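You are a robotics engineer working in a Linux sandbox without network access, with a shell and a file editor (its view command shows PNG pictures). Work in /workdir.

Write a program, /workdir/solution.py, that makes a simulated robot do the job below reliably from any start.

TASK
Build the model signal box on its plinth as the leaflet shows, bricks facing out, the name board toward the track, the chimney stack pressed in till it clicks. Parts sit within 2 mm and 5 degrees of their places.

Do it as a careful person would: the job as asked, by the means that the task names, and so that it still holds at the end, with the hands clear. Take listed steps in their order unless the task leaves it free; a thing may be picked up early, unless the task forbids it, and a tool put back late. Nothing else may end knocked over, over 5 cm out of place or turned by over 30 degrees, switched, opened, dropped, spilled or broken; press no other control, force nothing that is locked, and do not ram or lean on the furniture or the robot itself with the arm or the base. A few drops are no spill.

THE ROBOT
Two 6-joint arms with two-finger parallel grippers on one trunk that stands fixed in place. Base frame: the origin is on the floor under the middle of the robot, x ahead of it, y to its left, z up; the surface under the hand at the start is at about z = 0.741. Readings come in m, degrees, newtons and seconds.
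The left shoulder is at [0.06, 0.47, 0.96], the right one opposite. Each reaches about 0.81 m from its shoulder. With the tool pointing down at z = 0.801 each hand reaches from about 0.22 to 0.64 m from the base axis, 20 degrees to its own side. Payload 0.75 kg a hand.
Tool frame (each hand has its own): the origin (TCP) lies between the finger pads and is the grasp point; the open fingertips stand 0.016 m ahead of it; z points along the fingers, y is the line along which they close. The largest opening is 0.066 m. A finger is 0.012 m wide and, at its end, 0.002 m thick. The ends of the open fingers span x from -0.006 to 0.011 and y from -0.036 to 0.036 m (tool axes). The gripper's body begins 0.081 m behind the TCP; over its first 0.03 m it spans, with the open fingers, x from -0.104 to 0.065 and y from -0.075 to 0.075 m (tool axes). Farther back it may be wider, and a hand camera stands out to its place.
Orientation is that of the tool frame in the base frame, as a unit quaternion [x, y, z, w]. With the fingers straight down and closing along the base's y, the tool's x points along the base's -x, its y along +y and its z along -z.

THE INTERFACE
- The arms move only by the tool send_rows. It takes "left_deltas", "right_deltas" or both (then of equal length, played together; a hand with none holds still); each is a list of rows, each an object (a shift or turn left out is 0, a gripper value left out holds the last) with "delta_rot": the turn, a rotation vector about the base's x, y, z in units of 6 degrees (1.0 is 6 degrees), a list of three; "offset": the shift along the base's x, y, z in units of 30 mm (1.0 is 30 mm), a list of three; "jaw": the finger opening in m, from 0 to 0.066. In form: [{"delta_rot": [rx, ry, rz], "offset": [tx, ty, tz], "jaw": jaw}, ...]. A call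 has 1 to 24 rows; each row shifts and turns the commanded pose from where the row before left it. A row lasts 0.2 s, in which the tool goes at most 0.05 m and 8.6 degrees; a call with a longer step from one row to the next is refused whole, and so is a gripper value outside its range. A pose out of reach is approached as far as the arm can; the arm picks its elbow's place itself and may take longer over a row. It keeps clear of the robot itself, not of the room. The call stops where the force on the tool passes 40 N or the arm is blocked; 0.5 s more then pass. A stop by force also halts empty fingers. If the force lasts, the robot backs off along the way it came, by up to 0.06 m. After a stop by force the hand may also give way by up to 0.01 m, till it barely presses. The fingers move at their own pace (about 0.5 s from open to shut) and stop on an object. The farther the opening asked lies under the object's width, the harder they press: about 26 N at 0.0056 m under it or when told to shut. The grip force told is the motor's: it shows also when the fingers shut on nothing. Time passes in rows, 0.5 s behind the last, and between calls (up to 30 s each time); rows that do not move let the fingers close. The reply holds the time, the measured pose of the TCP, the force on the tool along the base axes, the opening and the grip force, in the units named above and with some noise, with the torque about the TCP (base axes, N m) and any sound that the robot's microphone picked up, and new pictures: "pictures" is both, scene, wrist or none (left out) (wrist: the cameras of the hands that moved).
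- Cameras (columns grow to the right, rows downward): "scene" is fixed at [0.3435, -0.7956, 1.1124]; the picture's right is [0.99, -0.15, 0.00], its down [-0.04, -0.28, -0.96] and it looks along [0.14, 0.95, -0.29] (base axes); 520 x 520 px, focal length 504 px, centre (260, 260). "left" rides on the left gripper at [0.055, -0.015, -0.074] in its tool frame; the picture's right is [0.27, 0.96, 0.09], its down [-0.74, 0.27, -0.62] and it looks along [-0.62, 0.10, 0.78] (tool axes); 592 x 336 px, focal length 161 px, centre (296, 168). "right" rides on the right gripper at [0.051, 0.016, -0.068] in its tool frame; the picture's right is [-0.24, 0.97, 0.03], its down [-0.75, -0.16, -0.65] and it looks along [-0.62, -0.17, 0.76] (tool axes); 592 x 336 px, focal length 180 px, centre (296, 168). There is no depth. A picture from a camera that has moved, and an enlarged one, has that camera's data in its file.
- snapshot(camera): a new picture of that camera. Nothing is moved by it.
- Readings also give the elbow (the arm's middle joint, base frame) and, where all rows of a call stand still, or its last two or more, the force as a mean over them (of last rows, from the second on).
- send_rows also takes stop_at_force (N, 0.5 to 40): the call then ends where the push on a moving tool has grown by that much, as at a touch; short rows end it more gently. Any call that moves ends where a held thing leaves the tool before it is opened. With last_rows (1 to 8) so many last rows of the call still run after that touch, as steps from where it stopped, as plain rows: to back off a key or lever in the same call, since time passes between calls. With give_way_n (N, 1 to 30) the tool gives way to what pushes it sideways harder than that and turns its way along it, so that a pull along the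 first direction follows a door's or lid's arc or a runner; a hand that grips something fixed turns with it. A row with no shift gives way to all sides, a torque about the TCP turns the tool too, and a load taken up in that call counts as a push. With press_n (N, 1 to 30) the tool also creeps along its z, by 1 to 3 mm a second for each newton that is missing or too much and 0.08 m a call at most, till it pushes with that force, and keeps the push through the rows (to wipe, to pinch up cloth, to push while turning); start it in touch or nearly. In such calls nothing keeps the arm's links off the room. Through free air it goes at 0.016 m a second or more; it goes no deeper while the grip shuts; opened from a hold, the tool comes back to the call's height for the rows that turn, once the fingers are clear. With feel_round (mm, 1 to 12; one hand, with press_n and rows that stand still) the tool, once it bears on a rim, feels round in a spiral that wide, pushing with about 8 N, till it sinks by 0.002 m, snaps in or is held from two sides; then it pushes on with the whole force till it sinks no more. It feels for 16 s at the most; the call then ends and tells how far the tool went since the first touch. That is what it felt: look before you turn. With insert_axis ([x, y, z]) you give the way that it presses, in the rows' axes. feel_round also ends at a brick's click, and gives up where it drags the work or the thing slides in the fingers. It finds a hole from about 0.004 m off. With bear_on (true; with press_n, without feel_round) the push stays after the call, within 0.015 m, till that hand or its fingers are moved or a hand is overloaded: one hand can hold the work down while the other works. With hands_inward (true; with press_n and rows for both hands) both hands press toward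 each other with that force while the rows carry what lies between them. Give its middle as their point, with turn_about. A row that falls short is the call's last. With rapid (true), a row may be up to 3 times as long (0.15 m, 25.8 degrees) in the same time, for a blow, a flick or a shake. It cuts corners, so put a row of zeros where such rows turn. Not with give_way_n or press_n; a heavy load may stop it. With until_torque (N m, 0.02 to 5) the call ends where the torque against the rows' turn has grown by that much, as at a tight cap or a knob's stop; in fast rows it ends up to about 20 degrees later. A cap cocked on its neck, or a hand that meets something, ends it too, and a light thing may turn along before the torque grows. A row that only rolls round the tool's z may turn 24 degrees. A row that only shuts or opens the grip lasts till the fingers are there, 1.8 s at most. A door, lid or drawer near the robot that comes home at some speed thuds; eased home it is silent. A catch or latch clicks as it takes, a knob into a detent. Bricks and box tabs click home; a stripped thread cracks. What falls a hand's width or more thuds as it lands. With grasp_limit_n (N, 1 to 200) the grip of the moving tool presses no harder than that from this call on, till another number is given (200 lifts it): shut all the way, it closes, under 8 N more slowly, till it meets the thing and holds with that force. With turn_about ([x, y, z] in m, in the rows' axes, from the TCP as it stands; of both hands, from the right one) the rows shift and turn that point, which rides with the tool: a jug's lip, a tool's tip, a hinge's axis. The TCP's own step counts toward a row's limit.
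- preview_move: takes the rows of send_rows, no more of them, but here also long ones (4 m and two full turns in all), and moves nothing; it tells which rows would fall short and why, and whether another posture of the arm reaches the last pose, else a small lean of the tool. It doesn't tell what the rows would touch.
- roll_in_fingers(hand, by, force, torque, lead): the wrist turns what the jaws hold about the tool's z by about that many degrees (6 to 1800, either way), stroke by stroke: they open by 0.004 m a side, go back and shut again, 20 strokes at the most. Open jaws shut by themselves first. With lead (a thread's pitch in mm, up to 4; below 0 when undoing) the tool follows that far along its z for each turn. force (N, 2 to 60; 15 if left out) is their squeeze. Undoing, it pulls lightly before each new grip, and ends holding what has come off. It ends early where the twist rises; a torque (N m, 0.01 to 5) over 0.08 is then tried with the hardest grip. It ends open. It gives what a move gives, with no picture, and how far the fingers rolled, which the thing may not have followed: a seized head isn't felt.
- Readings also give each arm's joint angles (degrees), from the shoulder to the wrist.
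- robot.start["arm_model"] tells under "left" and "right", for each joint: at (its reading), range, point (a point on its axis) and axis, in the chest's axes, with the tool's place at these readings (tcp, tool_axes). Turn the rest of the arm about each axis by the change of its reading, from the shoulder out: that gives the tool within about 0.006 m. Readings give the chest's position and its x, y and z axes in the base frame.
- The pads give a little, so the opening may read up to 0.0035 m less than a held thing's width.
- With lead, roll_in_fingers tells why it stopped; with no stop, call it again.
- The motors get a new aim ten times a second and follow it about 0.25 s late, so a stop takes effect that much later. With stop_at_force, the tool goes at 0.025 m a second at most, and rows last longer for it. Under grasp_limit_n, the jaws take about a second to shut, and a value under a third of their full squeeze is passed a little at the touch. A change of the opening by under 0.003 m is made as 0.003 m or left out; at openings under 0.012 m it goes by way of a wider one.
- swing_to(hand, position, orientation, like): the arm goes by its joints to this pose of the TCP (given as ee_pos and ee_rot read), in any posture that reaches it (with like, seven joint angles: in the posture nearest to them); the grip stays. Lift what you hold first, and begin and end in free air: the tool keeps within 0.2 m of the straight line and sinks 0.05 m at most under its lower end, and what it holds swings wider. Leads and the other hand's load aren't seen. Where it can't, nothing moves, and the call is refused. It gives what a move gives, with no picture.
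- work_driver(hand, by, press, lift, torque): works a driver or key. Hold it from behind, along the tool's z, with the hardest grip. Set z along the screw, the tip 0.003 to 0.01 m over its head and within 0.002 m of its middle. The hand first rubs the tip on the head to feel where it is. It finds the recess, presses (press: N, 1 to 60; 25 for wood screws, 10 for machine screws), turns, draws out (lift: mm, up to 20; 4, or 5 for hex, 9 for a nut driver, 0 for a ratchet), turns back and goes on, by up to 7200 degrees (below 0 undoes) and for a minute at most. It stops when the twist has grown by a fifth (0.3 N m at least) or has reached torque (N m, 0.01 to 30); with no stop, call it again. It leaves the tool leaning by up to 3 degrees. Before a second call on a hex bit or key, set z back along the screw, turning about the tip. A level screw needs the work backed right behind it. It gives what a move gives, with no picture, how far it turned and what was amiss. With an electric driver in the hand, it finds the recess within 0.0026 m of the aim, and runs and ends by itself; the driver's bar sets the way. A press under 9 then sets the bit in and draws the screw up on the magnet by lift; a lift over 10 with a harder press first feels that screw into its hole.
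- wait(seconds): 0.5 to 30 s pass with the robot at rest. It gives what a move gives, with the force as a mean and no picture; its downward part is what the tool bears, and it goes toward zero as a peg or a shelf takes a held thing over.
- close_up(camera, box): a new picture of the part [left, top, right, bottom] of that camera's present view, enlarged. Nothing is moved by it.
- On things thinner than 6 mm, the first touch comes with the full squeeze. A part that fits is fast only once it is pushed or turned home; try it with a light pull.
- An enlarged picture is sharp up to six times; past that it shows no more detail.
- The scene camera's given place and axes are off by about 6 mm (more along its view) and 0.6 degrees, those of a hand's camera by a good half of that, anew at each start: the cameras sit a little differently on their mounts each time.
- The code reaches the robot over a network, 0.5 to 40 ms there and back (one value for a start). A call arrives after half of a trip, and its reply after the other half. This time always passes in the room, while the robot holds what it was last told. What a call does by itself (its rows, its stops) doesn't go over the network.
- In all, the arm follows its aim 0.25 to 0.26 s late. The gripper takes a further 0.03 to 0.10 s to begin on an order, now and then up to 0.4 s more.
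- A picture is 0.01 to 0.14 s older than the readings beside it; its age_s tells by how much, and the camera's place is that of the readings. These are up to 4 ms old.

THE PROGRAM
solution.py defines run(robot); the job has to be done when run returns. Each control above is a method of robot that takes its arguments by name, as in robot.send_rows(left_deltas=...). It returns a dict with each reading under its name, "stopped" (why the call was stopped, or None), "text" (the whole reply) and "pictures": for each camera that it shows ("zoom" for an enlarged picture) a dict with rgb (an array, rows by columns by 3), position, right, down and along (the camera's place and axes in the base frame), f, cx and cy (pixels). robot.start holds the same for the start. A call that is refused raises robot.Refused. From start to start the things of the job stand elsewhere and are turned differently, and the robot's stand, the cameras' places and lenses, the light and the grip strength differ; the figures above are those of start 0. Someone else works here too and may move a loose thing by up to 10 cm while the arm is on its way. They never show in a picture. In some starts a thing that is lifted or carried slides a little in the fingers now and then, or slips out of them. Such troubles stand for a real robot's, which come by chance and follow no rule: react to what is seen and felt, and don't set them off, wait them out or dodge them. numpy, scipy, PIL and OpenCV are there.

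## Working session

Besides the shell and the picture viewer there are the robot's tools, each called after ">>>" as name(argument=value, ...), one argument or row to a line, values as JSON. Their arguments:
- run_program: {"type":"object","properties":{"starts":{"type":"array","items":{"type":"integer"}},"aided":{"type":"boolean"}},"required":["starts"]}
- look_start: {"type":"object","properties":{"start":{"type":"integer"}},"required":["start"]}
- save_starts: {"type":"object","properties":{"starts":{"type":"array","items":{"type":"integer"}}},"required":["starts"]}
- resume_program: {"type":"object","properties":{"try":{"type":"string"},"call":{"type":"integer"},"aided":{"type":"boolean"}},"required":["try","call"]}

Start 0 reads:
clock: 0.0
left_ee_pos: [0.2642, 0.1169, 1.0834]
left_ee_rot: [0.003, 1.0, 0.007, -0.005]
left_ft_force: [-0.1, -0.8, 0.4]
left_ft_torque: [0.02, -0.03, -0.02]
left_grip_width: 0.066
left_gripper_force: 0.1
left_joint angles: [59.9, 10.6, 0.0, 71.9, 0.2, 98.5, 59.6]
left_elbow: [0.117, 0.3719, 1.244]
right_ee_pos: [0.3355, -0.1068, 1.0036]
right_ee_rot: [-0.002, 1.0, -0.006, -0.005]
right_ft_force: [0.4, -0.4, 0.4]
right_ft_torque: [-0.01, 0.01, 0.03]
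right_grip_width: 0.066
right_gripper_force: 0.0
right_joint angles: [52.8, 20.3, 0.0, 73.0, 0.1, 87.6, 52.6]
right_elbow: [0.1559, -0.343, 1.221]
chest position: [0.0001, -0.0001, 0.9599]
chest axes: [[1.0, -0.0003, 0.0], [0.0003, 1.0, 0.0], [0.0, 0.0, 1.0]]
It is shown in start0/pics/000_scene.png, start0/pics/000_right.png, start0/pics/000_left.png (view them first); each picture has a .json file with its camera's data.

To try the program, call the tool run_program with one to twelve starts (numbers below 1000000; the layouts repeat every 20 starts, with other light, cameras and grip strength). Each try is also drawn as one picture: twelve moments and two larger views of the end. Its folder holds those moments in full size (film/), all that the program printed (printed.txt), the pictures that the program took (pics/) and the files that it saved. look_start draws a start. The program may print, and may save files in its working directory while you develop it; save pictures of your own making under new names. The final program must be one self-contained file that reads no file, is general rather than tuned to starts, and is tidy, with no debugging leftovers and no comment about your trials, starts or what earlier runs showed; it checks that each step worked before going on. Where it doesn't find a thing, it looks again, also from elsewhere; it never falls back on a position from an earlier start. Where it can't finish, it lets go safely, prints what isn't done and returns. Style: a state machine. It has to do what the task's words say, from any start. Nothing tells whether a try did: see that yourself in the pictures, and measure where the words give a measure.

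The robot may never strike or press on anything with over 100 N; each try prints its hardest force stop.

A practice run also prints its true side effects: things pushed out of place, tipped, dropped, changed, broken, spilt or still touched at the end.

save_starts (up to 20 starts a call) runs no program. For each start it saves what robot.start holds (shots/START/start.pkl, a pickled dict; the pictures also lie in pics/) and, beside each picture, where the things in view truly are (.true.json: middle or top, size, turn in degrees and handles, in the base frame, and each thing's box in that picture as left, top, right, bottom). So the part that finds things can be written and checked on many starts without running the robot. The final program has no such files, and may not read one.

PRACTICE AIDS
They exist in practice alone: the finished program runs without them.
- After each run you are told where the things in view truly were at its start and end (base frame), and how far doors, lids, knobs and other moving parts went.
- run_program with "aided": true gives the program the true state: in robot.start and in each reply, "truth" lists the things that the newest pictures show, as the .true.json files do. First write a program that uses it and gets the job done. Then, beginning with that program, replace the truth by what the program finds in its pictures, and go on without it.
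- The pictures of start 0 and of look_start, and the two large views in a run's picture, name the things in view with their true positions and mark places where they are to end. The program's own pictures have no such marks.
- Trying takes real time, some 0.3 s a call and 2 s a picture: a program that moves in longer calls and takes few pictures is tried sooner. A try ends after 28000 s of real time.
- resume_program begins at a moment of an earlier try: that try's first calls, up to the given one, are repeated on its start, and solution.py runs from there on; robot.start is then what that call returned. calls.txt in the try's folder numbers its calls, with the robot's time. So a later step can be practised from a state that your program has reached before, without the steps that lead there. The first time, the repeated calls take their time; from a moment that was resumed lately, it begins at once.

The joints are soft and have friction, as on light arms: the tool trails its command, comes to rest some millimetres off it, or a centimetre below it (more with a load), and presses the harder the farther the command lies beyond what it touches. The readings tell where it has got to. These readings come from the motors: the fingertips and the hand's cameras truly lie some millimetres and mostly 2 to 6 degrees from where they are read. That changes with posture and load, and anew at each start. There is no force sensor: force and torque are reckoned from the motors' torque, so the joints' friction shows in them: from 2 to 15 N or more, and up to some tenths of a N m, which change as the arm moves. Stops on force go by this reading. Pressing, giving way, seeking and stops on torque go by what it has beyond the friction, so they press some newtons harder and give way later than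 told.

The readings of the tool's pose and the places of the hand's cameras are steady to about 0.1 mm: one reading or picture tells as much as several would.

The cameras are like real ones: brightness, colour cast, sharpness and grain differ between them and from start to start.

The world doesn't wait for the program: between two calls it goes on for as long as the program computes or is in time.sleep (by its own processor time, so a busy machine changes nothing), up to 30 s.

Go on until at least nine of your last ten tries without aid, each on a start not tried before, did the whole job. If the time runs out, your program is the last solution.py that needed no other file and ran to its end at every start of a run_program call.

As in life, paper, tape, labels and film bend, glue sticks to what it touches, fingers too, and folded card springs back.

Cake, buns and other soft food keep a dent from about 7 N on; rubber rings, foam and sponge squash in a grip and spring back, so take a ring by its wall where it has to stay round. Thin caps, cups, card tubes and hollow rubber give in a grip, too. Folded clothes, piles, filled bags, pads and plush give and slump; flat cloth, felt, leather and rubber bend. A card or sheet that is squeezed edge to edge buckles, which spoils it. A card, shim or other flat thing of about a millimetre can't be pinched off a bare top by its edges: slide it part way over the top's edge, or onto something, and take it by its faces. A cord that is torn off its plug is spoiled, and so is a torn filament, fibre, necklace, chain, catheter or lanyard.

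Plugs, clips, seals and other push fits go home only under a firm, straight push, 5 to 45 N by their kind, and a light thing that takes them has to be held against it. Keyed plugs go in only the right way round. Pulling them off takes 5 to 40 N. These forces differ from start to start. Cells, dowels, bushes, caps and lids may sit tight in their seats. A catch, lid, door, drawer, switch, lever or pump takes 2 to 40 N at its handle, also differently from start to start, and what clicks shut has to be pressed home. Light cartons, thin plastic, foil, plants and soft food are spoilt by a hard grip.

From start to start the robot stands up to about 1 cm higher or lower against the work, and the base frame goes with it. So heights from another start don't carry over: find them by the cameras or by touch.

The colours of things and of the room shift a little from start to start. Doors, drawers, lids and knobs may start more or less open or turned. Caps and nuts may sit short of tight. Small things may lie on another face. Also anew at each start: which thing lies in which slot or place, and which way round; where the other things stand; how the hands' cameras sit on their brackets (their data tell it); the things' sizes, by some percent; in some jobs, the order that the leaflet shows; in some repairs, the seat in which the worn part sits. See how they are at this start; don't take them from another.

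```bash
cd /workdir; ls -laR . | head -50; cat start0/pics/*.json; nproc; free -g; python3 -V; pip list 2>/dev/null
```

```text
.:
total 16
drwxr-xr-x  4 agent agent 4096 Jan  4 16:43 .
drwxr-xr-x 22 root  root  4096 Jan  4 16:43 ..
drwxr-xr-x  2 agent agent 4096 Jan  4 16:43 pics
drwxr-xr-x  3 agent agent 4096 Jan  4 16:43 start0

./pics:
total 8
drwxr-xr-x 2 agent agent 4096 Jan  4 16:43 .
drwxr-xr-x 4 agent agent 4096 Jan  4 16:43 ..

./start0:
total 12
drwxr-xr-x 3 agent agent 4096 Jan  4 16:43 .
drwxr-xr-x 4 agent agent 4096 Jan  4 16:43 ..
drwxr-xr-x 2 agent agent 4096 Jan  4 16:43 pics

./start0/pics:
total 992
drwxr-xr-x 2 agent agent   4096 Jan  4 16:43 .
drwxr-xr-x 3 agent agent   4096 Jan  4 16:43 ..
-rw-r--r-- 1 agent agent    197 Jan  1  1970 000_left.json
-rw-r--r-- 1 agent agent 333696 Jan  1  1970 000_left.png
-rw-r--r-- 1 agent agent    200 Jan  1  1970 000_right.json
-rw-r--r-- 1 agent agent 265909 Jan  1  1970 000_right.png
-rw-r--r-- 1 agent agent    199 Jan  1  1970 000_scene.json
-rw-r--r-- 1 agent agent 392768 Jan  1  1970 000_scene.png
{"position": [0.2104, 0.1015, 1.1572], "right": [-0.2681, 0.9604, -0.076], "down": [0.745, 0.2567, 0.6157], "along": [0.6108, 0.1084, -0.7843], "f": 161.3, "cx": 296.0, "cy": 168.0, "age_s": 0.089}{"position": [0.2844, -0.0897, 1.072], "right": [0.2309, 0.9721, -0.0424], "down": [0.7536, -0.1511, 0.6397], "along": [0.6154, -0.1797, -0.7675], "f": 179.8, "cx": 296.0, "cy": 168.0, "age_s": 0.095}{"position": [0.3435, -0.7956, 1.1124], "right": [0.9891, -0.1471, 0.0], "down": [-0.0421, -0.2831, -0.9582], "along": [0.1409, 0.9477, -0.2862], "f": 503.6, "cx": 260.0, "cy": 260.0, "age_s": 0.094}2
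               total        used        free      shared  buff/cache   available
Mem:               3           0           3           0           0           3
Swap:              0           0           0
Python 3.13.15
```

View /workdir/start0/pics/000_scene.png

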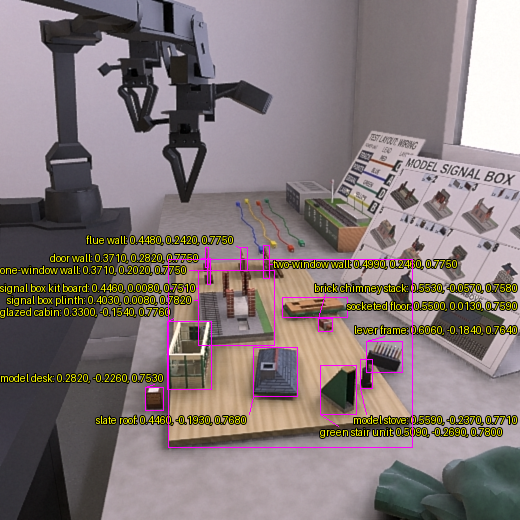

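View /workdir/start0/pics/000_right.png

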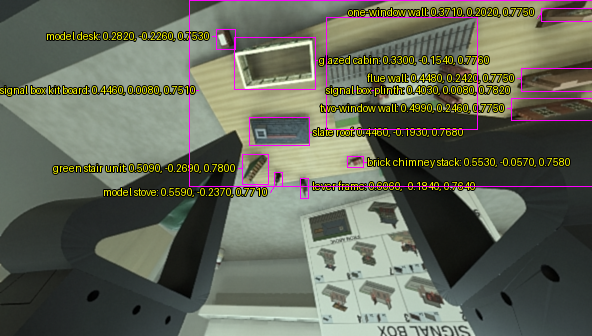

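View /workdir/start0/pics/000_left.png

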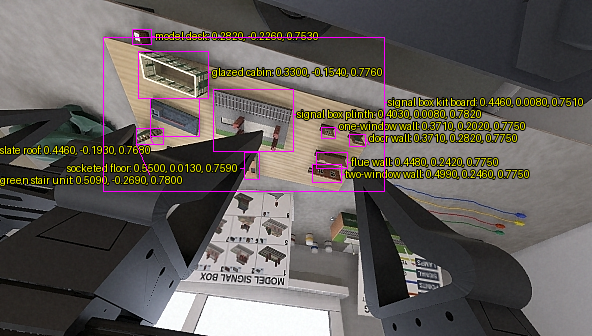

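>>> save_starts(
  starts=[0,1,2,3,4,5,6,7,8,9,10,11,12,13,14,15,16,17,18,19],
)

```text
shots/0: start.pkl, pics/000_scene.true.json, pics/000_right.true.json, pics/000_left.true.json
shots/1: start.pkl, pics/000_scene.true.json, pics/000_right.true.json, pics/000_left.true.json
shots/2: start.pkl, pics/000_scene.true.json, pics/000_right.true.json, pics/000_left.true.json
shots/3: start.pkl, pics/000_scene.true.json, pics/000_right.true.json, pics/000_left.true.json
shots/4: start.pkl, pics/000_scene.true.json, pics/000_right.true.json, pics/000_left.true.json
shots/5: start.pkl, pics/000_scene.true.json, pics/000_right.true.json, pics/000_left.true.json
shots/6: start.pkl, pics/000_scene.true.json, pics/000_right.true.json, pics/000_left.true.json
shots/7: start.pkl, pics/000_scene.true.json, pics/000_right.true.json, pics/000_left.true.json
shots/8: start.pkl, pics/000_scene.true.json, pics/000_right.true.json, pics/000_left.true.json
shots/9: start.pkl, pics/000_scene.true.json, pics/000_right.true.json, pics/000_left.true.json
shots/10: start.pkl, pics/000_scene.true.json, pics/000_right.true.json, pics/000_left.true.json
shots/11: start.pkl, pics/000_scene.true.json, pics/000_right.true.json, pics/000_left.true.json
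shots/12: start.pkl, pics/000_scene.true.json, pics/000_right.true.json, pics/000_left.true.json
shots/13: start.pkl, pics/000_scene.true.json, pics/000_right.true.json, pics/000_left.true.json
shots/14: start.pkl, pics/000_scene.true.json, pics/000_right.true.json, pics/000_left.true.json
shots/15: start.pkl, pics/000_scene.true.json, pics/000_right.true.json, pics/000_left.true.json
shots/16: start.pkl, pics/000_scene.true.json, pics/000_right.true.json, pics/000_left.true.json
shots/17: start.pkl, pics/000_scene.true.json, pics/000_right.true.json, pics/000_left.true.json
shots/18: start.pkl, pics/000_scene.true.json, pics/000_right.true.json, pics/000_left.true.json
shots/19: start.pkl, pics/000_scene.true.json, pics/000_right.true.json, pics/000_left.true.json
```

>>> look_start(
  start=1,
)

```text
clock: 0.0
left_ee_pos: [0.3482, 0.2314, 1.0873]
left_ee_rot: [0.001, 1.0, 0.005, -0.006]
left_ft_force: [-0.3, -0.6, 0.7]
left_ft_torque: [-0.02, 0.05, 0.0]
left_grip_width: 0.066
left_gripper_force: 0.0
left_joint angles: [39.6, 3.8, 0.0, 80.2, 0.0, 97.0, 39.5]
left_elbow: [0.121, 0.4198, 1.255]
right_ee_pos: [0.3339, -0.1107, 0.9854]
right_ee_rot: [-0.003, 1.0, -0.007, -0.005]
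right_ft_force: [-1.1, 0.1, 0.5]
right_ft_torque: [0.0, 0.04, 0.01]
right_grip_width: 0.066
right_gripper_force: 0.1
right_joint angles: [52.7, 19.8, 0.0, 77.3, 0.0, 83.9, 52.3]
right_elbow: [0.1561, -0.3452, 1.2221]
chest position: [0.0001, 0.0, 0.9598]
chest axes: [[1.0, 0.0, 0.0], [0.0, 1.0, 0.0], [0.0, 0.0, 1.0]]
pictures: runs/002_start1/pics/000_scene.png, runs/002_start1/pics/000_right.png, runs/002_start1/pics/000_left.png
```

```bash
cd /workdir; ls; ls shots/0 shots/0/pics; cat shots/0/pics/000_scene.true.json; python3 -c "
import pickle
d=pickle.load(open('shots/0/start.pkl','rb'))
for k,v in d.items():
    if k=='pictures':
        for c,p in v.items(): print(c,{a:(b.shape if a=='rgb' else b) for a,b in p.items()})
    else: print(k,v)
import numpy,scipy,cv2,PIL
print(numpy.__version__,scipy.__version__,cv2.__version__,PIL.__version__)
"
```

```text
pics
runs
shots
start0
shots/0:
pics
start.pkl

shots/0/pics:
000_left.json
000_left.png
000_left.true.json
000_right.json
000_right.png
000_right.true.json
000_scene.json
000_scene.png
000_scene.true.json
{"time_s": 0.0, "things": [{"name": "two-window wall", "centre": [0.499, 0.246, 0.775], "size": [0.088, 0.005, 0.047], "yaw": -92.0, "tilt": 0, "foot_top_z": [0.752, 0.799], "box": [263, 245, 269, 278]}, {"name": "flue wall", "centre": [0.448, 0.242, 0.775], "size": [0.088, 0.008, 0.047], "yaw": -90.0, "tilt": 2, "foot_top_z": [0.751, 0.799], "box": [240, 247, 247, 270]}, {"name": "door wall", "centre": [0.371, 0.282, 0.775], "size": [0.03, 0.005, 0.047], "yaw": -90.0, "tilt": 0, "foot_top_z": [0.752, 0.799], "box": [205, 247, 208, 267]}, {"name": "one-window wall", "centre": [0.371, 0.202, 0.775], "size": [0.03, 0.005, 0.047], "yaw": -90.0, "tilt": 0, "foot_top_z": [0.752, 0.799], "box": [207, 258, 210, 284]},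 {"name": "socketed floor", "centre": [0.55, 0.013, 0.759], "size": [0.105, 0.048, 0.016], "yaw": 7.0, "tilt": 0, "foot_top_z": [0.752, 0.767], "box": [282, 297, 347, 317]}, {"name": "lever frame", "centre": [0.606, -0.184, 0.764], "size": [0.046, 0.012, 0.035], "yaw": -4.0, "tilt": 20, "foot_top_z": [0.74, 0.789], "box": [366, 341, 402, 372]}, {"name": "model stove", "centre": [0.559, -0.237, 0.771], "size": [0.013, 0.013, 0.04], "yaw": 85.0, "tilt": 0, "foot_top_z": [0.752, 0.791], "box": [360, 359, 372, 388]}, {"name": "model desk", "centre": [0.282, -0.226, 0.753], "size": [0.02, 0.012, 0.025], "yaw": -4.0, "tilt": 0, "foot_top_z": [0.741, 0.765], "box": [145, 387, 163, 410]}, {"name": "glazed cabin", "centre": [0.33, -0.154, 0.776], "size": [0.103, 0.046, 0.05], "yaw": 83.0, "tilt": 0, "foot_top_z": [0.752, 0.801], "box": [167, 321, 211, 389]}, {"name": "slate roof", "centre": [0.446, -0.193, 0.768], "size": [0.113, 0.056, 0.033], "yaw": 78.0, "tilt": 0, "foot_top_z": [0.752, 0.784], "box": [253, 347, 297, 396]}, {"name": "green stair unit", "centre": [0.509, -0.269, 0.78], "size": [0.046, 0.016, 0.058], "yaw": 114.0, "tilt": 0, "foot_top_z": [0.752, 0.809], "box": [320, 365, 356, 414]}, {"name": "brick chimney stack", "centre": [0.553, -0.057, 0.758], "size": [0.014, 0.014, 0.033], "yaw": 103.0, "tilt": 87, "foot_top_z": [0.75, 0.766], "box": [318, 318, 332, 331]}, {"name": "signal box plinth", "centre": [0.403, 0.008, 0.782], "size": [0.189, 0.113, 0.062], "yaw": -90.0, "tilt": 0, "foot_top_z": [0.752, 0.813], "box": [198, 270, 274, 345]}, {"name": "signal box kit board", "centre": [0.446, 0.008, 0.751], "size": [0.637, 0.289, 0.02], "yaw": -90.0, "tilt": 0, "foot_top_z": [0.741, 0.76], "box": [168, 259, 412, 447]}]}stopped None
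text clock: 0.0
left_ee_pos: [0.2642, 0.1169, 1.0834]
left_ee_rot: [0.003, 1.0, 0.007, -0.005]
left_ft_force: [-0.1, -0.8, 0.4]
left_ft_torque: [0.02, -0.03, -0.02]
left_grip_width: 0.066
left_gripper_force: 0.1
left_joint angles: [59.9, 10.6, 0.0, 71.9, 0.2, 98.5, 59.6]
left_elbow: [0.117, 0.3719, 1.244]
right_ee_pos: [0.3355, -0.1068, 1.0036]
right_ee_rot: [-0.002, 1.0, -0.006, -0.005]
right_ft_force: [0.4, -0.4, 0.4]
right_ft_torque: [-0.01, 0.01, 0.03]
right_grip_width: 0.066
right_gripper_force: 0.0
right_joint angles: [52.8, 20.3, 0.0, 73.0, 0.1, 87.6, 52.6]
right_elbow: [0.1559, -0.343, 1.221]
chest position: [0.0001, -0.0001, 0.9599]
chest axes: [[1.0, -0.0003, 0.0], [0.0003, 1.0, 0.0], [0.0, 0.0, 1.0]]
clock 0.0
left_ee_pos [0.2642, 0.1169, 1.0834]
left_ee_rot [0.003, 1.0, 0.007, -0.005]
left_ft_force [-0.1, -0.8, 0.4]
left_ft_torque [0.02, -0.03, -0.02]
left_grip_width 0.066
left_gripper_force 0.1
left_joint angles [59.9, 10.6, 0.0, 71.9, 0.2, 98.5, 59.6]
left_elbow [0.117, 0.3719, 1.244]
right_ee_pos [0.3355, -0.1068, 1.0036]
right_ee_rot [-0.002, 1.0, -0.006, -0.005]
right_ft_force [0.4, -0.4, 0.4]
right_ft_torque [-0.01, 0.01, 0.03]
right_grip_width 0.066
right_gripper_force 0.0
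right_joint angles [52.8, 20.3, 0.0, 73.0, 0.1, 87.6, 52.6]
right_elbow [0.1559, -0.343, 1.221]
chest position [0.0001, -0.0001, 0.9599]
chest axes [[1.0, -0.0003, 0.0], [0.0003, 1.0, 0.0], [0.0, 0.0, 1.0]]
scene {'position': array([ 0.3435, -0.7956,  1.1124]), 'right': array([ 0.9891, -0.1471,  0.    ]), 'down': array([-0.0421, -0.2831, -0.9582]), 'along': array([ 0.1409,  0.9477, -0.2862]), 'f': 503.6, 'cx': 260.0, 'cy': 260.0, 'age_s': 0.094, 'rgb': (520, 520, 3)}
right {'position': array([ 0.2844, -0.0897,  1.072 ]), 'right': array([ 0.2309,  0.9721, -0.0424]), 'down': array([ 0.7536, -0.1511,  0.6397]), 'along': array([ 0.6154, -0.1797, -0.7675]), 'f': 179.8, 'cx': 296.0, 'cy': 168.0, 'age_s': 0.095, 'rgb': (336, 592, 3)}
left {'position': array([0.2104, 0.1015, 1.1572]), 'right': array([-0.2681,  0.9604, -0.076 ]), 'down': array([0.745 , 0.2567, 0.6157]), 'along': array([ 0.6108,  0.1084, -0.7843]), 'f': 161.3, 'cx': 296.0, 'cy': 168.0, 'age_s': 0.089, 'rgb': (336, 592, 3)}
arm_model {'left': {'at': [59.91, 10.6, 0.01, 71.88, 0.17, 98.53, 59.61], 'range': [[-175.0, 175.0], [-104.0, 70.0], [0.0, 0.0], [2.0, 178.0], [-175.0, 175.0], [-105.0, 126.0], [-175.0, 175.0]], 'point': [[0.06, 0.47, -0.0481], [0.06, 0.47, 0.0], [0.06, 0.47, 0.0], [0.117, 0.3716, 0.2839], [0.2164, 0.2001, 0.3101], [0.2661, 0.1143, 0.3232], [0.2649, 0.1157, 0.2185]], 'axis': [[0.0, 0.0, -1.0], [0.8652, 0.5014, 0.0], [0.0, 0.0, 0.0], [0.8652, 0.5014, 0.0], [-0.4971, 0.8578, -0.1309], [0.8654, 0.501, -0.003], [0.0114, -0.0137, 0.9998]], 'slides': [False, False, False, False, False, False, False], 'tcp': [0.2639, 0.117, 0.1235], 'tool_axes': [[-0.9999, 0.0048, 0.0107], [0.005, 0.9999, 0.0137], [-0.0106, 0.0137, -0.9999]]}, 'right': {'at': [52.81, 20.27, 0.0, 73.05, 0.09, 87.65, 52.56], 'range': [[-175.0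, 175.0], [-104.0, 70.0], [0.0, 0.0], [2.0, 178.0], [-175.0, 175.0], [-105.0, 126.0], [-175.0, 175.0]], 'point': [[0.06, -0.47, -0.048], [0.06, -0.47, 0.0], [0.06, -0.47, 0.0], [0.1566, -0.3427, 0.2608], [0.2773, -0.1837, 0.2492], [0.3376, -0.1041, 0.2435], [0.3364, -0.1054, 0.1387]], 'axis': [[0.0, 0.0, 1.0], [-0.7966, 0.6045, 0.0], [0.0, 0.0, 0.0], [-0.7966, 0.6045, 0.0], [0.6035, 0.7953, -0.0578], [-0.7965, 0.6046, 0.0016], [-0.0115, -0.0124, -0.9999]], 'slides': [False, False, False, False, False, False, False], 'tcp': [0.3354, -0.1066, 0.0437], 'tool_axes': [[-0.9999, -0.0034, 0.0107], [-0.0035, 0.9999, -0.0124], [-0.0107, -0.0124, -0.9999]]}}
2.3.5 1.16.1 4.12.0 12.3.0
```

View /workdir/runs/002_start1/pics/000_scene.png

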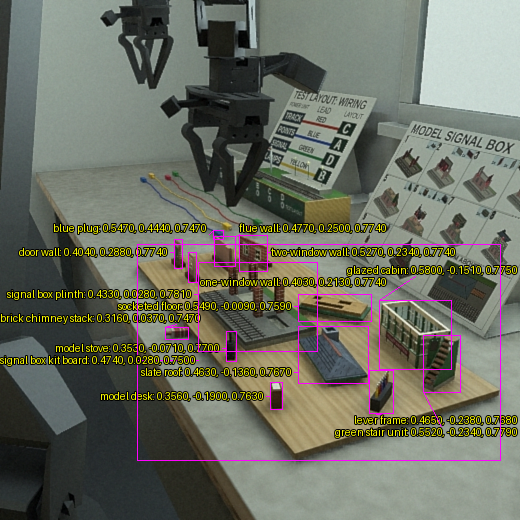

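```bash
cd /workdir; cat > tab.py <<'E'
import json,pickle,collections
T=collections.defaultdict(dict)
for s in range(20):
    for c in ['scene','left','right']:
        for t in json.load(open(f'shots/{s}/pics/000_{c}.true.json'))['things']:
            T[t['name']][s]=t
for n,d in T.items():
    print(n)
    for s,t in d.items(): print('  ',s,t['centre'],t['size'],t['yaw'],t['tilt'],t['foot_top_z'],{k:v for k,v in t.items() if k not in('name','centre','size','yaw','tilt','foot_top_z','box')} or '')
E
python3 tab.py | tr -d ',' | sed 's/0\././g' | head -330
cat > solution.py <<'E'
import numpy as np
from PIL import Image
def run(robot):
    for b in ([350,140,520,310],[350,220,520,390],[380,150,470,240],[440,160,520,240],[360,210,450,300],[430,220,520,310],[350,270,440,360],[190,240,290,340],[160,310,260,410],[240,330,340,430],[310,330,410,430],[270,270,360,360]):
        r=robot.close_up(camera='scene',box=b)
        print(r['text'], {k:(v.shape if k=='rgb' else v) for k,v in r['pictures']['zoom'].items()})
    r=robot.close_up(camera='right',box=[290,180,480,336])
    print(r['text'], {k:(v.shape if k=='rgb' else v) for k,v in r['pictures']['zoom'].items()})
E
```

```text
two-window wall
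   0 [.499 .246 .775] [.088 .005 .047] -92.0 0 [.752 .799] 
   1 [.527 .234 .774] [.084 .005 .045] -8.0 0 [.751 .796] 
   2 [.528 .211 .767] [.084 .005 .045] -97.0 0 [.744 .789] 
   3 [.461 .147 .767] [.085 .005 .046] -75.0 0 [.744 .79] 
   4 [.562 .221 .778] [.087 .005 .047] -93.0 0 [.755 .802] 
   5 [.524 .175 .782] [.085 .005 .046] -102.0 0 [.759 .805] 
   6 [.591 .149 .779] [.087 .005 .047] -96.0 0 [.756 .802] 
   7 [.548 .179 .784] [.087 .005 .047] -91.0 0 [.76 .807] 
   8 [.55 .244 .782] [.084 .005 .045] -86.0 0 [.759 .805] 
   9 [.545 .225 .766] [.083 .005 .045] -87.0 0 [.743 .788] 
   10 [.483 .114 .779] [.082 .005 .044] -86.0 0 [.757 .802] 
   11 [.497 .103 .767] [.087 .005 .047] -92.0 0 [.743 .79] 
   12 [.512 .227 .775] [.083 .005 .045] -9.0 0 [.753 .798] 
   13 [.486 .281 .765] [.085 .005 .046] -85.0 0 [.742 .788] 
   14 [.553 .177 .768] [.086 .005 .047] -83.0 0 [.745 .791] 
   15 [.438 .238 .769] [.083 .005 .044] -10.0 0 [.746 .791] 
   16 [.508 .29 .783] [.083 .005 .045] -86.0 0 [.76 .805] 
   17 [.507 .234 .766] [.086 .005 .046] -93.0 0 [.743 .79] 
   18 [.474 .316 .774] [.082 .005 .044] -97.0 0 [.752 .796] 
   19 [.508 .188 .781] [.082 .005 .044] -82.0 0 [.759 .803] 
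flue wall
   0 [.448 .242 .775] [.088 .008 .047] -9.0 2 [.751 .799] 
   1 [.477 .25 .774] [.084 .007 .045] -9.0 2 [.751 .796] 
   2 [.461 .219 .767] [.084 .007 .045] -97.0 3 [.744 .789] 
   3 [.42 .14 .767] [.085 .008 .046] -88.0 3 [.744 .79] 
   4 [.491 .224 .778] [.087 .008 .047] -93.0 3 [.754 .802] 
   5 [.474 .194 .782] [.085 .008 .046] -9.0 3 [.759 .805] 
   6 [.506 .157 .779] [.087 .008 .047] -94.0 3 [.755 .802] 
   7 [.498 .177 .784] [.087 .008 .047] -95.0 2 [.76 .807] 
   8 [.465 .245 .782] [.084 .007 .045] -88.0 3 [.759 .805] 
   9 [.478 .222 .766] [.083 .007 .045] -87.0 2 [.743 .788] 
   10 [.434 .108 .779] [.082 .007 .044] -91.0 2 [.757 .802] 
   11 [.426 .092 .767] [.087 .008 .047] -92.0 2 [.743 .79] 
   12 [.445 .227 .775] [.083 .007 .045] -9.0 3 [.753 .798] 
   13 [.418 .274 .765] [.085 .007 .046] -85.0 3 [.742 .788] 
   14 [.483 .169 .768] [.086 .008 .047] -83.0 3 [.744 .791] 
   15 [.388 .237 .769] [.083 .007 .044] -91.0 2 [.746 .791] 
   16 [.44 .285 .782] [.083 .007 .045] -86.0 3 [.76 .805] 
   17 [.454 .234 .766] [.086 .008 .046] -9.0 3 [.743 .79] 
   18 [.408 .324 .774] [.082 .007 .044] -97.0 3 [.752 .796] 
   19 [.424 .208 .781] [.082 .007 .044] -9.0 3 [.759 .803] 
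door wall
   0 [.371 .282 .775] [.03 .005 .047] -9.0 0 [.752 .799] 
   1 [.404 .288 .774] [.029 .005 .045] -9.0 0 [.751 .796] 
   2 [.403 .253 .767] [.029 .005 .045] -89.0 0 [.744 .789] 
   3 [.344 .176 .767] [.029 .005 .046] -88.0 0 [.744 .79] 
   4 [.416 .267 .778] [.03 .005 .047] -93.0 0 [.755 .802] 
   5 [.4 .233 .782] [.029 .005 .046] -9.0 0 [.759 .805] 
   6 [.433 .201 .779] [.03 .005 .047] -94.0 0 [.756 .802] 
   7 [.424 .223 .784] [.03 .005 .047] -95.0 0 [.76 .807] 
   8 [.389 .281 .782] [.029 .005 .045] -88.0 0 [.759 .805] 
   9 [.403 .256 .766] [.029 .005 .045] -87.0 0 [.743 .788] 
   10 [.362 .146 .779] [.028 .005 .044] -91.0 0 [.757 .802] 
   11 [.351 .135 .767] [.03 .005 .047] -92.0 0 [.743 .79] 
   12 [.372 .265 .775] [.029 .005 .045] -9.0 0 [.753 .798] 
   13 [.34 .305 .765] [.029 .005 .046] -85.0 0 [.742 .788] 
   14 [.403 .198 .768] [.03 .005 .047] -83.0 0 [.745 .791] 
   15 [.316 .276 .769] [.029 .005 .044] -91.0 0 [.746 .791] 
   16 [.364 .317 .783] [.029 .005 .045] -86.0 0 [.76 .805] 
   17 [.389 .264 .766] [.03 .005 .046] -86.0 4 [.743 .79] 
   18 [.341 .369 .774] [.028 .005 .044] -97.0 0 [.752 .796] 
   19 [.351 .245 .781] [.028 .005 .044] -9.0 0 [.759 .803] 
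one-window wall
   0 [.371 .202 .775] [.03 .005 .047] -9.0 0 [.752 .799] 
   1 [.403 .213 .774] [.029 .005 .045] -9.0 0 [.751 .796] 
   2 [.383 .19 .767] [.029 .005 .045] -97.0 0 [.744 .789] 
   3 [.322 .092 .767] [.029 .005 .046] -102.0 0 [.744 .79] 
   4 [.412 .188 .778] [.03 .005 .047] -93.0 0 [.755 .802] 
   5 [.399 .156 .782] [.029 .005 .046] -9.0 0 [.759 .805] 
   6 [.428 .123 .779] [.03 .005 .047] -94.0 0 [.756 .802] 
   7 [.402 .143 .784] [.03 .005 .047] -107.0 0 [.76 .807] 
   8 [.405 .19 .782] [.029 .005 .045] -83.0 0 [.759 .805] 
   9 [.405 .198 .766] [.029 .005 .045] -86.0 0 [.743 .788] 
   10 [.336 .061 .779] [.028 .005 .044] -105.0 0 [.757 .802] 
   11 [.334 .066 .767] [.03 .005 .047] -87.0 0 [.743 .79] 
   12 [.372 .19 .775] [.029 .005 .045] -9.0 0 [.753 .798] 
   13 [.333 .247 .765] [.029 .005 .046] -8.0 0 [.742 .788] 
   14 [.434 .118 .768] [.03 .005 .047] -83.0 0 [.745 .791] 
   15 [.314 .201 .769] [.029 .005 .044] -91.0 0 [.746 .791] 
   16 [.382 .249 .783] [.029 .005 .045] -95.0 1 [.76 .805] 
   17 [.378 .195 .766] [.03 .005 .046] -9.0 0 [.743 .79] 
   18 [.345 .296 .774] [.028 .005 .044] -102.0 0 [.752 .796] 
   19 [.366 .162 .781] [.028 .005 .044] -88.0 0 [.759 .803] 
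socketed floor
   0 [.55 .013 .759] [.105 .048 .016] 7.0 0 [.752 .767] 
   1 [.549 -.009 .759] [.1 .045 .015] -51.0 0 [.751 .766] 
   2 [.512 -.024 .752] [.1 .045 .015] 69.0 0 [.744 .759] 
   3 [.511 .045 .752] [.102 .046 .015] 36.0 0 [.744 .759] 
   4 [.622 .081 .762] [.104 .047 .016] -163.0 0 [.755 .77] 
   5 [.588 -.007 .767] [.102 .046 .015] 84.0 0 [.759 .774] 
   6 [.56 -.026 .764] [.104 .047 .016] -98.0 0 [.756 .771] 
   7 [.565 -.098 .768] [.105 .047 .016] 121.0 0 [.76 .776] 
   8 [.576 .305 .767] [.101 .046 .015] -84.0 0 [.759 .775] 
   9 [.584 .052 .751] [.099 .045 .015] -89.0 0 [.743 .758] 
   10 [.508 -.079 .765] [.099 .045 .015] -167.0 0 [.757 .772] 
   11 [.536 -.201 .751] [.104 .047 .016] 122.0 0 [.743 .759] 
   12 [.522 .0 .76] [.099 .045 .015] 13.0 0 [.753 .768] 
   13 [.539 .019 .75] [.101 .046 .015] -45.0 0 [.742 .758] 
   14 [.602 .237 .752] [.103 .047 .016] 141.0 0 [.745 .76] 
   15 [.497 .02 .754] [.099 .045 .015] 16.0 0 [.746 .761] 
   16 [.576 -.068 .768] [.1 .045 .015] -79.0 0 [.76 .775] 
   17 [.603 .148 .748] [.103 .047 .016] 8.0 22 [.728 .767] 
   18 [.479 .178 .759] [.098 .044 .015] -9.0 0 [.752 .767] 
   19 [.549 .169 .767] [.098 .045 .015] -81.0 0 [.759 .774] 
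lever frame
   0 [.606 -.184 .764] [.046 .012 .035] -4.0 20 [.74 .789] 
   1 [.465 -.238 .768] [.043 .011 .033] 34.0 0 [.751 .784] 
   2 [.57 .089 .761] [.043 .011 .033] 43.0 0 [.744 .777] 
   3 [.297 .005 .761] [.044 .012 .034] -77.0 0 [.744 .778] 
   4 [.309 -.241 .768] [.045 .012 .035] -18.0 21 [.743 .792] 
   5 [.31 -.018 .765] [.044 .012 .034] 77.0 0 [.748 .782] 
   6 [.313 -.041 .751] [.045 .012 .034] 67.0 90 [.745 .757] 
   7 [.306 -.343 .777] [.045 .012 .035] 165.0 0 [.76 .795] 
   8 [.362 .142 .776] [.044 .011 .033] -92.0 0 [.759 .793] 
   9 [.358 .035 .76] [.043 .011 .033] 16.0 0 [.743 .776] 
   10 [.368 -.389 .774] [.043 .011 .033] -53.0 0 [.757 .79] 
   11 [.543 -.379 .76] [.045 .012 .034] -56.0 0 [.743 .777] 
   12 [.313 -.086 .769] [.043 .011 .033] 162.0 0 [.753 .786] 
   13 [.538 -.065 .759] [.044 .011 .033] -112.0 0 [.742 .776] 
   14 [.376 -.026 .762] [.045 .012 .034] 128.0 0 [.745 .779] 
   15 [.224 .018 .757] [.043 .011 .033] 153.0 15 [.736 .779] 
   16 [.383 -.151 .777] [.043 .011 .033] -134.0 0 [.76 .793] 
   17 [.313 -.133 .76] [.045 .012 .034] -8.0 0 [.743 .777] 
   18 [.332 -.075 .768] [.043 .011 .032] 89.0 0 [.752 .784] 
   19 [.397 -.273 .775] [.043 .011 .033] -143.0 0 [.759 .792] 
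model stove
   0 [.559 -.237 .771] [.013 .013 .04] 85.0 0 [.752 .791] 
   1 [.353 -.071 .77] [.012 .012 .038] -116.0 0 [.751 .789] 
   2 [.267 -.034 .74] [.012 .012 .038] 167.0 91 [.734 .746] 
   3 [.44 -.364 .763] [.013 .013 .039] 153.0 0 [.744 .783] 
   4 [.569 -.264 .774] [.013 .013 .039] 176.0 0 [.755 .794] 
   5 [.344 -.267 .778] [.013 .013 .038] 135.0 0 [.759 .798] 
   6 [.585 -.105 .775] [.013 .013 .039] -58.0 0 [.756 .795] 
   7 [.356 -.268 .78] [.013 .013 .039] -118.0 0 [.76 .8] 
   8 [.305 -.098 .768] [.012 .012 .038] -164.0 0 [.749 .787] 
   9 [.334 -.07 .752] [.012 .012 .038] -85.0 0 [.733 .77] 
   10 [.386 -.371 .776] [.012 .012 .037] 102.0 0 [.757 .794] 
   11 [.332 -.252 .763] [.013 .013 .039] -64.0 0 [.743 .782] 
   12 [.593 -.267 .761] [.012 .012 .038] -44.0 0 [.743 .78] 
   13 [.298 -.106 .751] [.012 .012 .038] 168.0 0 [.732 .77] 
   14 [.584 -.293 .764] [.013 .013 .039] 137.0 0 [.745 .784] 
   15 [.535 -.241 .755] [.012 .012 .037] 133.0 0 [.736 .773] 
   16 [.441 -.202 .779] [.012 .012 .038] 154.0 0 [.76 .798] 
   17 [.627 -.229 .739] [.013 .013 .039] -85.0 91 [.732 .745] 
   18 [.369 -.152 .77] [.012 .012 .037] -69.0 0 [.752 .789] 
   19 [.369 -.186 .778] [.012 .012 .037] 107.0 0 [.759 .796] 
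model desk
   0 [.282 -.226 .753] [.02 .012 .025] -4.0 0 [.741 .765] 
   1 [.356 -.19 .763] [.019 .011 .024] 71.0 0 [.751 .775] 
   2 [.279 .03 .74] [.019 .011 .024] -14.0 90 [.734 .745] 
   3 [.302 -.149 .756] [.019 .012 .024] -93.0 0 [.744 .768] 
   4 [.304 -.182 .756] [.02 .012 .025] 151.0 0 [.744 .768] 
   5 [.356 -.156 .771] [.019 .012 .024] -13.0 0 [.759 .783] 
   6 [.572 -.319 .768] [.02 .012 .024] 149.0 0 [.756 .78] 
   7 [.439 -.344 .772] [.02 .012 .025] -13.0 0 [.76 .785] 
   8 [.596 -.064 .771] [.019 .011 .024] -121.0 0 [.759 .783] 
   9 [.346 -.205 .745] [.019 .011 .023] -45.0 0 [.733 .756] 
   10 [.265 -.315 .759] [.019 .011 .023] 59.0 0 [.747 .77] 
   11 [.524 -.398 .755] [.02 .012 .024] -7.0 0 [.743 .768] 
   12 [.274 -.265 .754] [.019 .011 .023] 116.0 0 [.743 .766] 
   13 [.293 -.013 .744] [.019 .011 .024] -54.0 0 [.732 .756] 
   14 [.396 -.251 .757] [.02 .012 .024] -4.0 0 [.745 .769] 
   15 [.316 -.15 .758] [.019 .011 .023] -22.0 0 [.746 .77] 
   16 [.291 .002 .762] [.019 .011 .023] -115.0 0 [.75 .773] 
   17 [.341 -.223 .755] [.019 .012 .024] 113.0 0 [.743 .768] 
   18 [.196 -.124 .753] [.018 .011 .023] -151.0 0 [.742 .765] 
   19 [.268 -.344 .761] [.019 .011 .023] 41.0 0 [.749 .772] 
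glazed cabin
   0 [.33 -.154 .776] [.103 .046 .05] 83.0 0 [.752 .801] 
   1 [.58 -.151 .775] [.098 .043 .047] -99.0 0 [.751 .799] 
   2 [.517 -.174 .768] [.098 .043 .047] -143.0 0 [.744 .792] 
   3 [.561 -.265 .768] [.1 .044 .048] 127.0 0 [.744 .792] 
   4 [.589 -.18 .779] [.103 .045 .049] -91.0 0 [.755 .804] 
   5 [.574 -.234 .783] [.1 .044 .048] -49.0 0 [.759 .807] 
   6 [.574 -.201 .78] [.102 .045 .049] -91.0 0 [.756 .805] 
   7 [.562 -.245 .785] [.103 .045 .049] 92.0 0 [.76 .809] 
   8 [.541 .06 .783] [.099 .044 .048] 118.0 0 [.759 .807] 
   9 [.607 -.118 .767] [.098 .043 .047] 89.0 0 [.743 .79] 
   10 [.539 -.272 .78] [.097 .043 .046] 67.0 0 [.757 .804] 
   11 [.505 -.312 .768] [.102 .045 .049] 87.0 0 [.743 .792] 
   12 [.562 -.135 .776] [.098 .043 .047] -48.0 0 [.753 .8] 
   13 [.526 .165 .766] [.099 .044 .048] -14.0 0 [.742 .79] 
   14 [.597 -.079 .769] [.102 .045 .049] -74.0 0 [.745 .793] 
   15 [.459 -.109 .77] [.097 .043 .047] -59.0 0 [.746 .793] 
   16 [.573 .223 .784] [.098 .043 .047] -10.0 0 [.76 .807] 
   17 [.532 -.121 .768] [.101 .045 .049] 19.0 0 [.743 .792] 
   18 [.433 -.089 .775] [.096 .043 .046] 135.0 0 [.752 .798] 
   19 [.505 -.134 .782] [.097 .043 .046] -56.0 0 [.759 .806] 
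slate roof
   0 [.446 -.193 .768] [.113 .056 .033] 78.0 0 [.752 .784] 
   1 [.463 -.136 .767] [.108 .053 .031] -102.0 0 [.751 .783] 
   2 [.399 -.185 .76] [.108 .053 .031] -68.0 0 [.744 .775] 
   3 [.393 -.271 .76] [.11 .054 .032] 4.0 0 [.744 .776] 
   4 [.442 -.285 .771] [.112 .055 .033] 83.0 0 [.755 .787] 
   5 [.448 -.256 .775] [.11 .054 .032] 11.0 0 [.759 .791] 
   6 [.441 -.312 .772] [.112 .055 .032] 28.0 0 [.756 .788] 
   7 [.439 -.239 .776] [.112 .055 .033] 123.0 0 [.76 .793] 
   8 [.434 -.188 .775] [.109 .053 .031] -41.0 0 [.759 .791] 
   9 [.514 -.16 .759] [.107 .053 .031] 92.0 0 [.743 .774] 
   10 [.376 -.277 .773] [.106 .052 .031] -66.0 0 [.757 .788] 
   11 [.391 -.304 .759] [.112 .055 .032] -46.0 0 [.743 .776] 
   12 [.408 -.209 .768] [.107 .053 .031] 149.0 0 [.753 .784] 
   13 [.452 -.138 .758] [.109 .053 .032] 11.0 0 [.742 .774] 
   14 [.535 -.261 .761] [.111 .055 .032] -109.0 0 [.745 .777] 
   15 [.389 -.162 .762] [.106 .052 .031] 87.0 0 [.746 .777] 
   16 [.468 -.093 .776] [.107 .053 .031] -146.0 0 [.76 .791] 
   17 [.451 -.175 .759] [.111 .054 .032] 116.0 0 [.743 .775] 
   18 [.457 .05 .767] [.105 .052 .03] -81.0 0 [.752 .782] 
   19 [.423 -.182 .774] [.106 .052 .031] -115.0 0 [.759 .79] 
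green stair unit
   0 [.509 -.269 .78] [.046 .016 .058] 114.0 0 [.752 .809] 
   1 [.552 -.234 .779] [.043 .015 .055] -165.0 0 [.751 .806] 
   2 [.463 -.256 .772] [.043 .015 .055] 77.0 0 [.744 .799] 
   3 [.508 -.324 .772] [.044 .015 .056] -44.0 0 [.744 .8] 
   4 [.527 -.288 .783] [.045 .016 .057] -168.0 0 [.755 .812] 
   5 [.544 -.317 .787] [.044 .015 .056] 126.0 0 [.759 .815] 
   6 [.519 -.351 .784] [.045 .016 .057] 96.0 0 [.756 .813] 
   7 [.508 -.337 .789] [.045 .016 .057] 6.0 0 [.76 .817] 
   8 [.528 -.235 .787] [.044 .015 .055] 51.0 0 [.759 .815] 
   9 [.55 -.274 .77] [.043 .015 .054] -44.0 0 [.743 .798] 
   10 [.476 -.388 .784] [.043 .015 .054] -42.0 0 [.757 .811] 
   11 [.469 -.398 .772] [.045 .016 .057] 119.0 0 [.743 .8] 
   12 [.522 -.233 .78] [.043 .015 .054] 21.0 0 [.753 .807] 
   13 [.54 -.218 .77] [.044 .015 .055] -11.0 0 [.742 .798] 
   14 [.624 -.315 .773] [.045 .016 .057] 34.0 0 [.745 .801] 
   15 [.454 -.236 .774] [.043 .015 .054] -36.0 0 [.746 .801] 
   16 [.528 -.187 .787] [.043 .015 .055] -152.0 0 [.76 .815] 
   17 [.542 -.252 .772] [.045 .016 .056] -9.0 0 [.743 .8] 
   18 [.416 -.172 .779] [.043 .015 .054] 176.0 0 [.752 .806] 
   19 [.471 -.267 .786] [.043 .015 .054] 15.0 0 [.759 .813] 
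brick chimney stack
   0 [.553 -.057 .758] [.014 .014 .033] 103.0 87 [.75 .766] 
   1 [.316 .037 .747] [.013 .013 .031] -12.0 87 [.74 .755] 
   2 [.608 .149 .74] [.013 .013 .031] 58.0 87 [.733 .748] 
   3 [.26 -.107 .74] [.013 .013 .032] -9.0 87 [.732 .747] 
   4 [.339 .227 .757] [.014 .014 .033] 177.0 56 [.742 .772] 
   5 [.452 .235 .766] [.013 .013 .032] 9.0 87 [.758 .773] 
   6 [.54 .209 .762] [.014 .014 .032] 167.0 87 [.755 .77] 
   7 [.652 .189 .756] [.014 .014 .033] -34.0 87 [.748 .764] 
   8 [.337 -.002 .766] [.013 .013 .031] 73.0 87 [.758 .773] 
   9 [.357 .271 .75] [.013 .013 .031] -11.0 87 [.742 .757] 
   10 [.591 -.047 .753] [.013 .013 .031] -51.0 87 [.746 .76] 
   11 [.289 -.224 .75] [.014 .014 .032] 67.0 87 [.742 .757] 
   12 [.325 .237 .759] [.013 .013 .031] -138.0 87 [.752 .767] 
   13 [.53 .296 .749] [.013 .013 .032] -88.0 87 [.741 .756] 
   14 [.611 .042 .751] [.014 .014 .032] 88.0 87 [.744 .759] 
   15 [.459 .127 .753] [.013 .013 .031] -168.0 87 [.745 .76] 
   16 [.273 .154 .756] [.013 .013 .031] 75.0 87 [.749 .763] 
   17 [.416 .188 .75] [.014 .014 .032] 138.0 87 [.742 .757] 
   18 [.414 .501 .748] [.013 .013 .03] 137.0 87 [.741 .755] 
   19 [.608 -.194 .755] [.013 .013 .031] -96.0 87 [.748 .762] 
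signal box plinth
   0 [.403 .008 .782] [.189 .113 .062] -9.0 0 [.752 .813] 
   1 [.433 .028 .781] [.18 .108 .059] -9.0 0 [.751 .81] 
   2 [.393 .004 .774] [.179 .108 .059] -97.0 0 [.744 .803] 
   3 [.385 -.088 .774] [.183 .11 .06] -88.0 0 [.744 .804] 
   4 [.436 -.005 .785] [.187 .112 .061] -93.0 0 [.755 .816] 
   5 [.429 -.032 .789] [.183 .11 .06] -9.0 0 [.759 .819] 
   6 [.446 -.07 .786] [.186 .112 .061] -94.0 0 [.756 .816] 
   7 [.432 -.05 .791] [.187 .112 .061] -95.0 0 [.76 .821] 
   8 [.429 .02 .789] [.181 .109 .059] -88.0 0 [.759 .818] 
   9 [.446 .0 .772] [.178 .107 .058] -87.0 0 [.743 .801] 
   10 [.388 -.11 .786] [.177 .106 .058] -91.0 0 [.757 .815] 
   11 [.372 -.135 .774] [.186 .112 .061] -92.0 0 [.743 .804] 
   12 [.402 .007 .782] [.178 .107 .058] -9.0 0 [.753 .811] 
   13 [.396 .047 .772] [.181 .109 .059] -85.0 0 [.742 .802] 
   14 [.467 -.064 .775] [.185 .111 .061] -83.0 0 [.745 .805] 
   15 [.341 .019 .775] [.177 .106 .058] -91.0 0 [.746 .804] 
   16 [.414 .062 .789] [.179 .107 .058] -86.0 0 [.76 .818] 
   17 [.409 .005 .773] [.185 .111 .06] -9.0 0 [.743 .804] 
   18 [.341 .113 .781] [.176 .105 .057] -97.0 0 [.752 .809] 
   19 [.383 -.011 .788] [.176 .106 .058] -9.0 0 [.759 .817] 
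signal box kit board
   0 [.446 .008 .751] [.637 .289 .02] -9.0 0 [.741 .76] 
   1 [.474 .028 .75] [.605 .274 .019] -9.0 0 [.741 .76] 
   2 [.433 -.001 .743] [.604 .274 .019] -97.0 0 [.734 .753] 
   3 [.426 -.087 .743] [.617 .279 .019] -88.0 0 [.733 .753] 
   4 [.478 -.007 .754] [.631 .286 .02] -93.0 0 [.744 .763] 
   5 [.47 -.032 .758] [.616 .279 .019] -9.0 0 [.748 .768] 
   6 [.488 -.073 .755] [.627 .284 .02] -94.0 0 [.745 .764] 
   7 [.474 -.054 .759] [.631 .286 .02] -95.0 0 [.749 .769] 
   8 [.47 .021 .758] [.61 .276 .019] -88.0 0 [.749 .768] 
   9 [.486 .002 .742] [.6 .272 .019] -87.0 0 [.733 .752] 
   10 [.428 -.111 .756] [.595 .27 .019] -91.0 0 [.747 .766] 
   11 [.414 -.137 .742] [.626 .284 .02] -92.0 0 [.733 .752] 
   12 [.443 .007 .752] [.6 .272 .019] -9.0 0 [.743 .761] 
   13 [.437 .051 .741] [.611 .277 .019] -85.0 0 [.732 .751] 
   14 [.509 -.059 .744] [.625 .283 .02] -83.0 0 [.734 .753] 
   15 [.381 .018 .746] [.596 .27 .019] -91.0 0 [.736 .755] 
   16 [.454 .065 .759] [.601 .273 .019] -86.0 0 [.75 .769] 
   17 [.451 .005 .742] [.622 .282 .019] -9.0 0 [.733 .752] 
   18 [.381 .108 .751] [.591 .268 .018] -97.0 0 [.742 .76] 
   19 [.423 -.01 .758] [.594 .269 .019] -9.0 0 [.749 .767] 
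blue plug
   1 [.547 .444 .747] [.013 .013 .048] 9.0 90 [.741 .754] 
   3 [.482 .333 .74] [.013 .013 .048] 92.0 90 [.733 .746] 
   5 [.544 .384 .755] [.013 .013 .048] 9.0 90 [.748 .761] 
   6 [.588 .338 .751] [.013 .013 .048] 86.0 90 [.745 .758] 
   7 [.582 .355 .756] [.013 .013 .048] 85.0 90 [.749 .762] 
   8 [.527 .44 .755] [.013 .013 .048] 92.0 90 [.749 .762] 
   9 [.536 .422 .739] [.013 .013 .048] 93.0 90 [.733 .746] 
   10 [.505 .305 .753] [.013 .013 .048] 89.0 90 [.747 .76] 
   11 [.502 .277 .739] [.013 .013 .048] 88.0 90 [.732 .745] 
   12 [.513 .424 .749] [.013 .013 .048] 9.0 90 [.743 .756] 
   13 [.467 .473 .738] [.013 .013 .048] 95.0 90 [.732 .745] 
   14 [.528 .363 .74] [.013 .013 .048] 97.0 90 [.734 .747] 
   16 [.494 .486 .756] [.013 .013 .048] 94.0 90 [.75 .763] 
   17 [.522 .422 .739] [.013 .013 .048] 9.0 90 [.733 .746] 
red plug
   3 [.558 .335 .74] [.013 .013 .048] 92.0 90 [.733 .746] 
   7 [.658 .348 .756] [.013 .013 .048] 85.0 90 [.749 .762] 
   8 [.603 .442 .755] [.013 .013 .048] 92.0 90 [.749 .762] 
   10 [.581 .304 .753] [.013 .013 .048] 89.0 90 [.747 .76] 
   13 [.543 .48 .738] [.013 .013 .048] 95.0 90 [.732 .745] 
   16 [.57 .491 .756] [.013 .013 .048] 94.0 90 [.75 .763] 
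   17 [.598 .422 .739] [.013 .013 .048] 9.0 90 [.733 .746] 
green t-shirtTraceback (most recent call last):
  File "/workdir/tab.py", line 9, in <module>
    for s,t in d.items(): print('  ',s,t['centre'],t['size'],t['yaw'],t['tilt'],t['foot_top_z'],{k:v for k,v in t.items() if k not in('name','centre','size','yaw','tilt','foot_top_z','box')} or '')
                                                   ~^^^^^^^^
KeyError: 'size'
```

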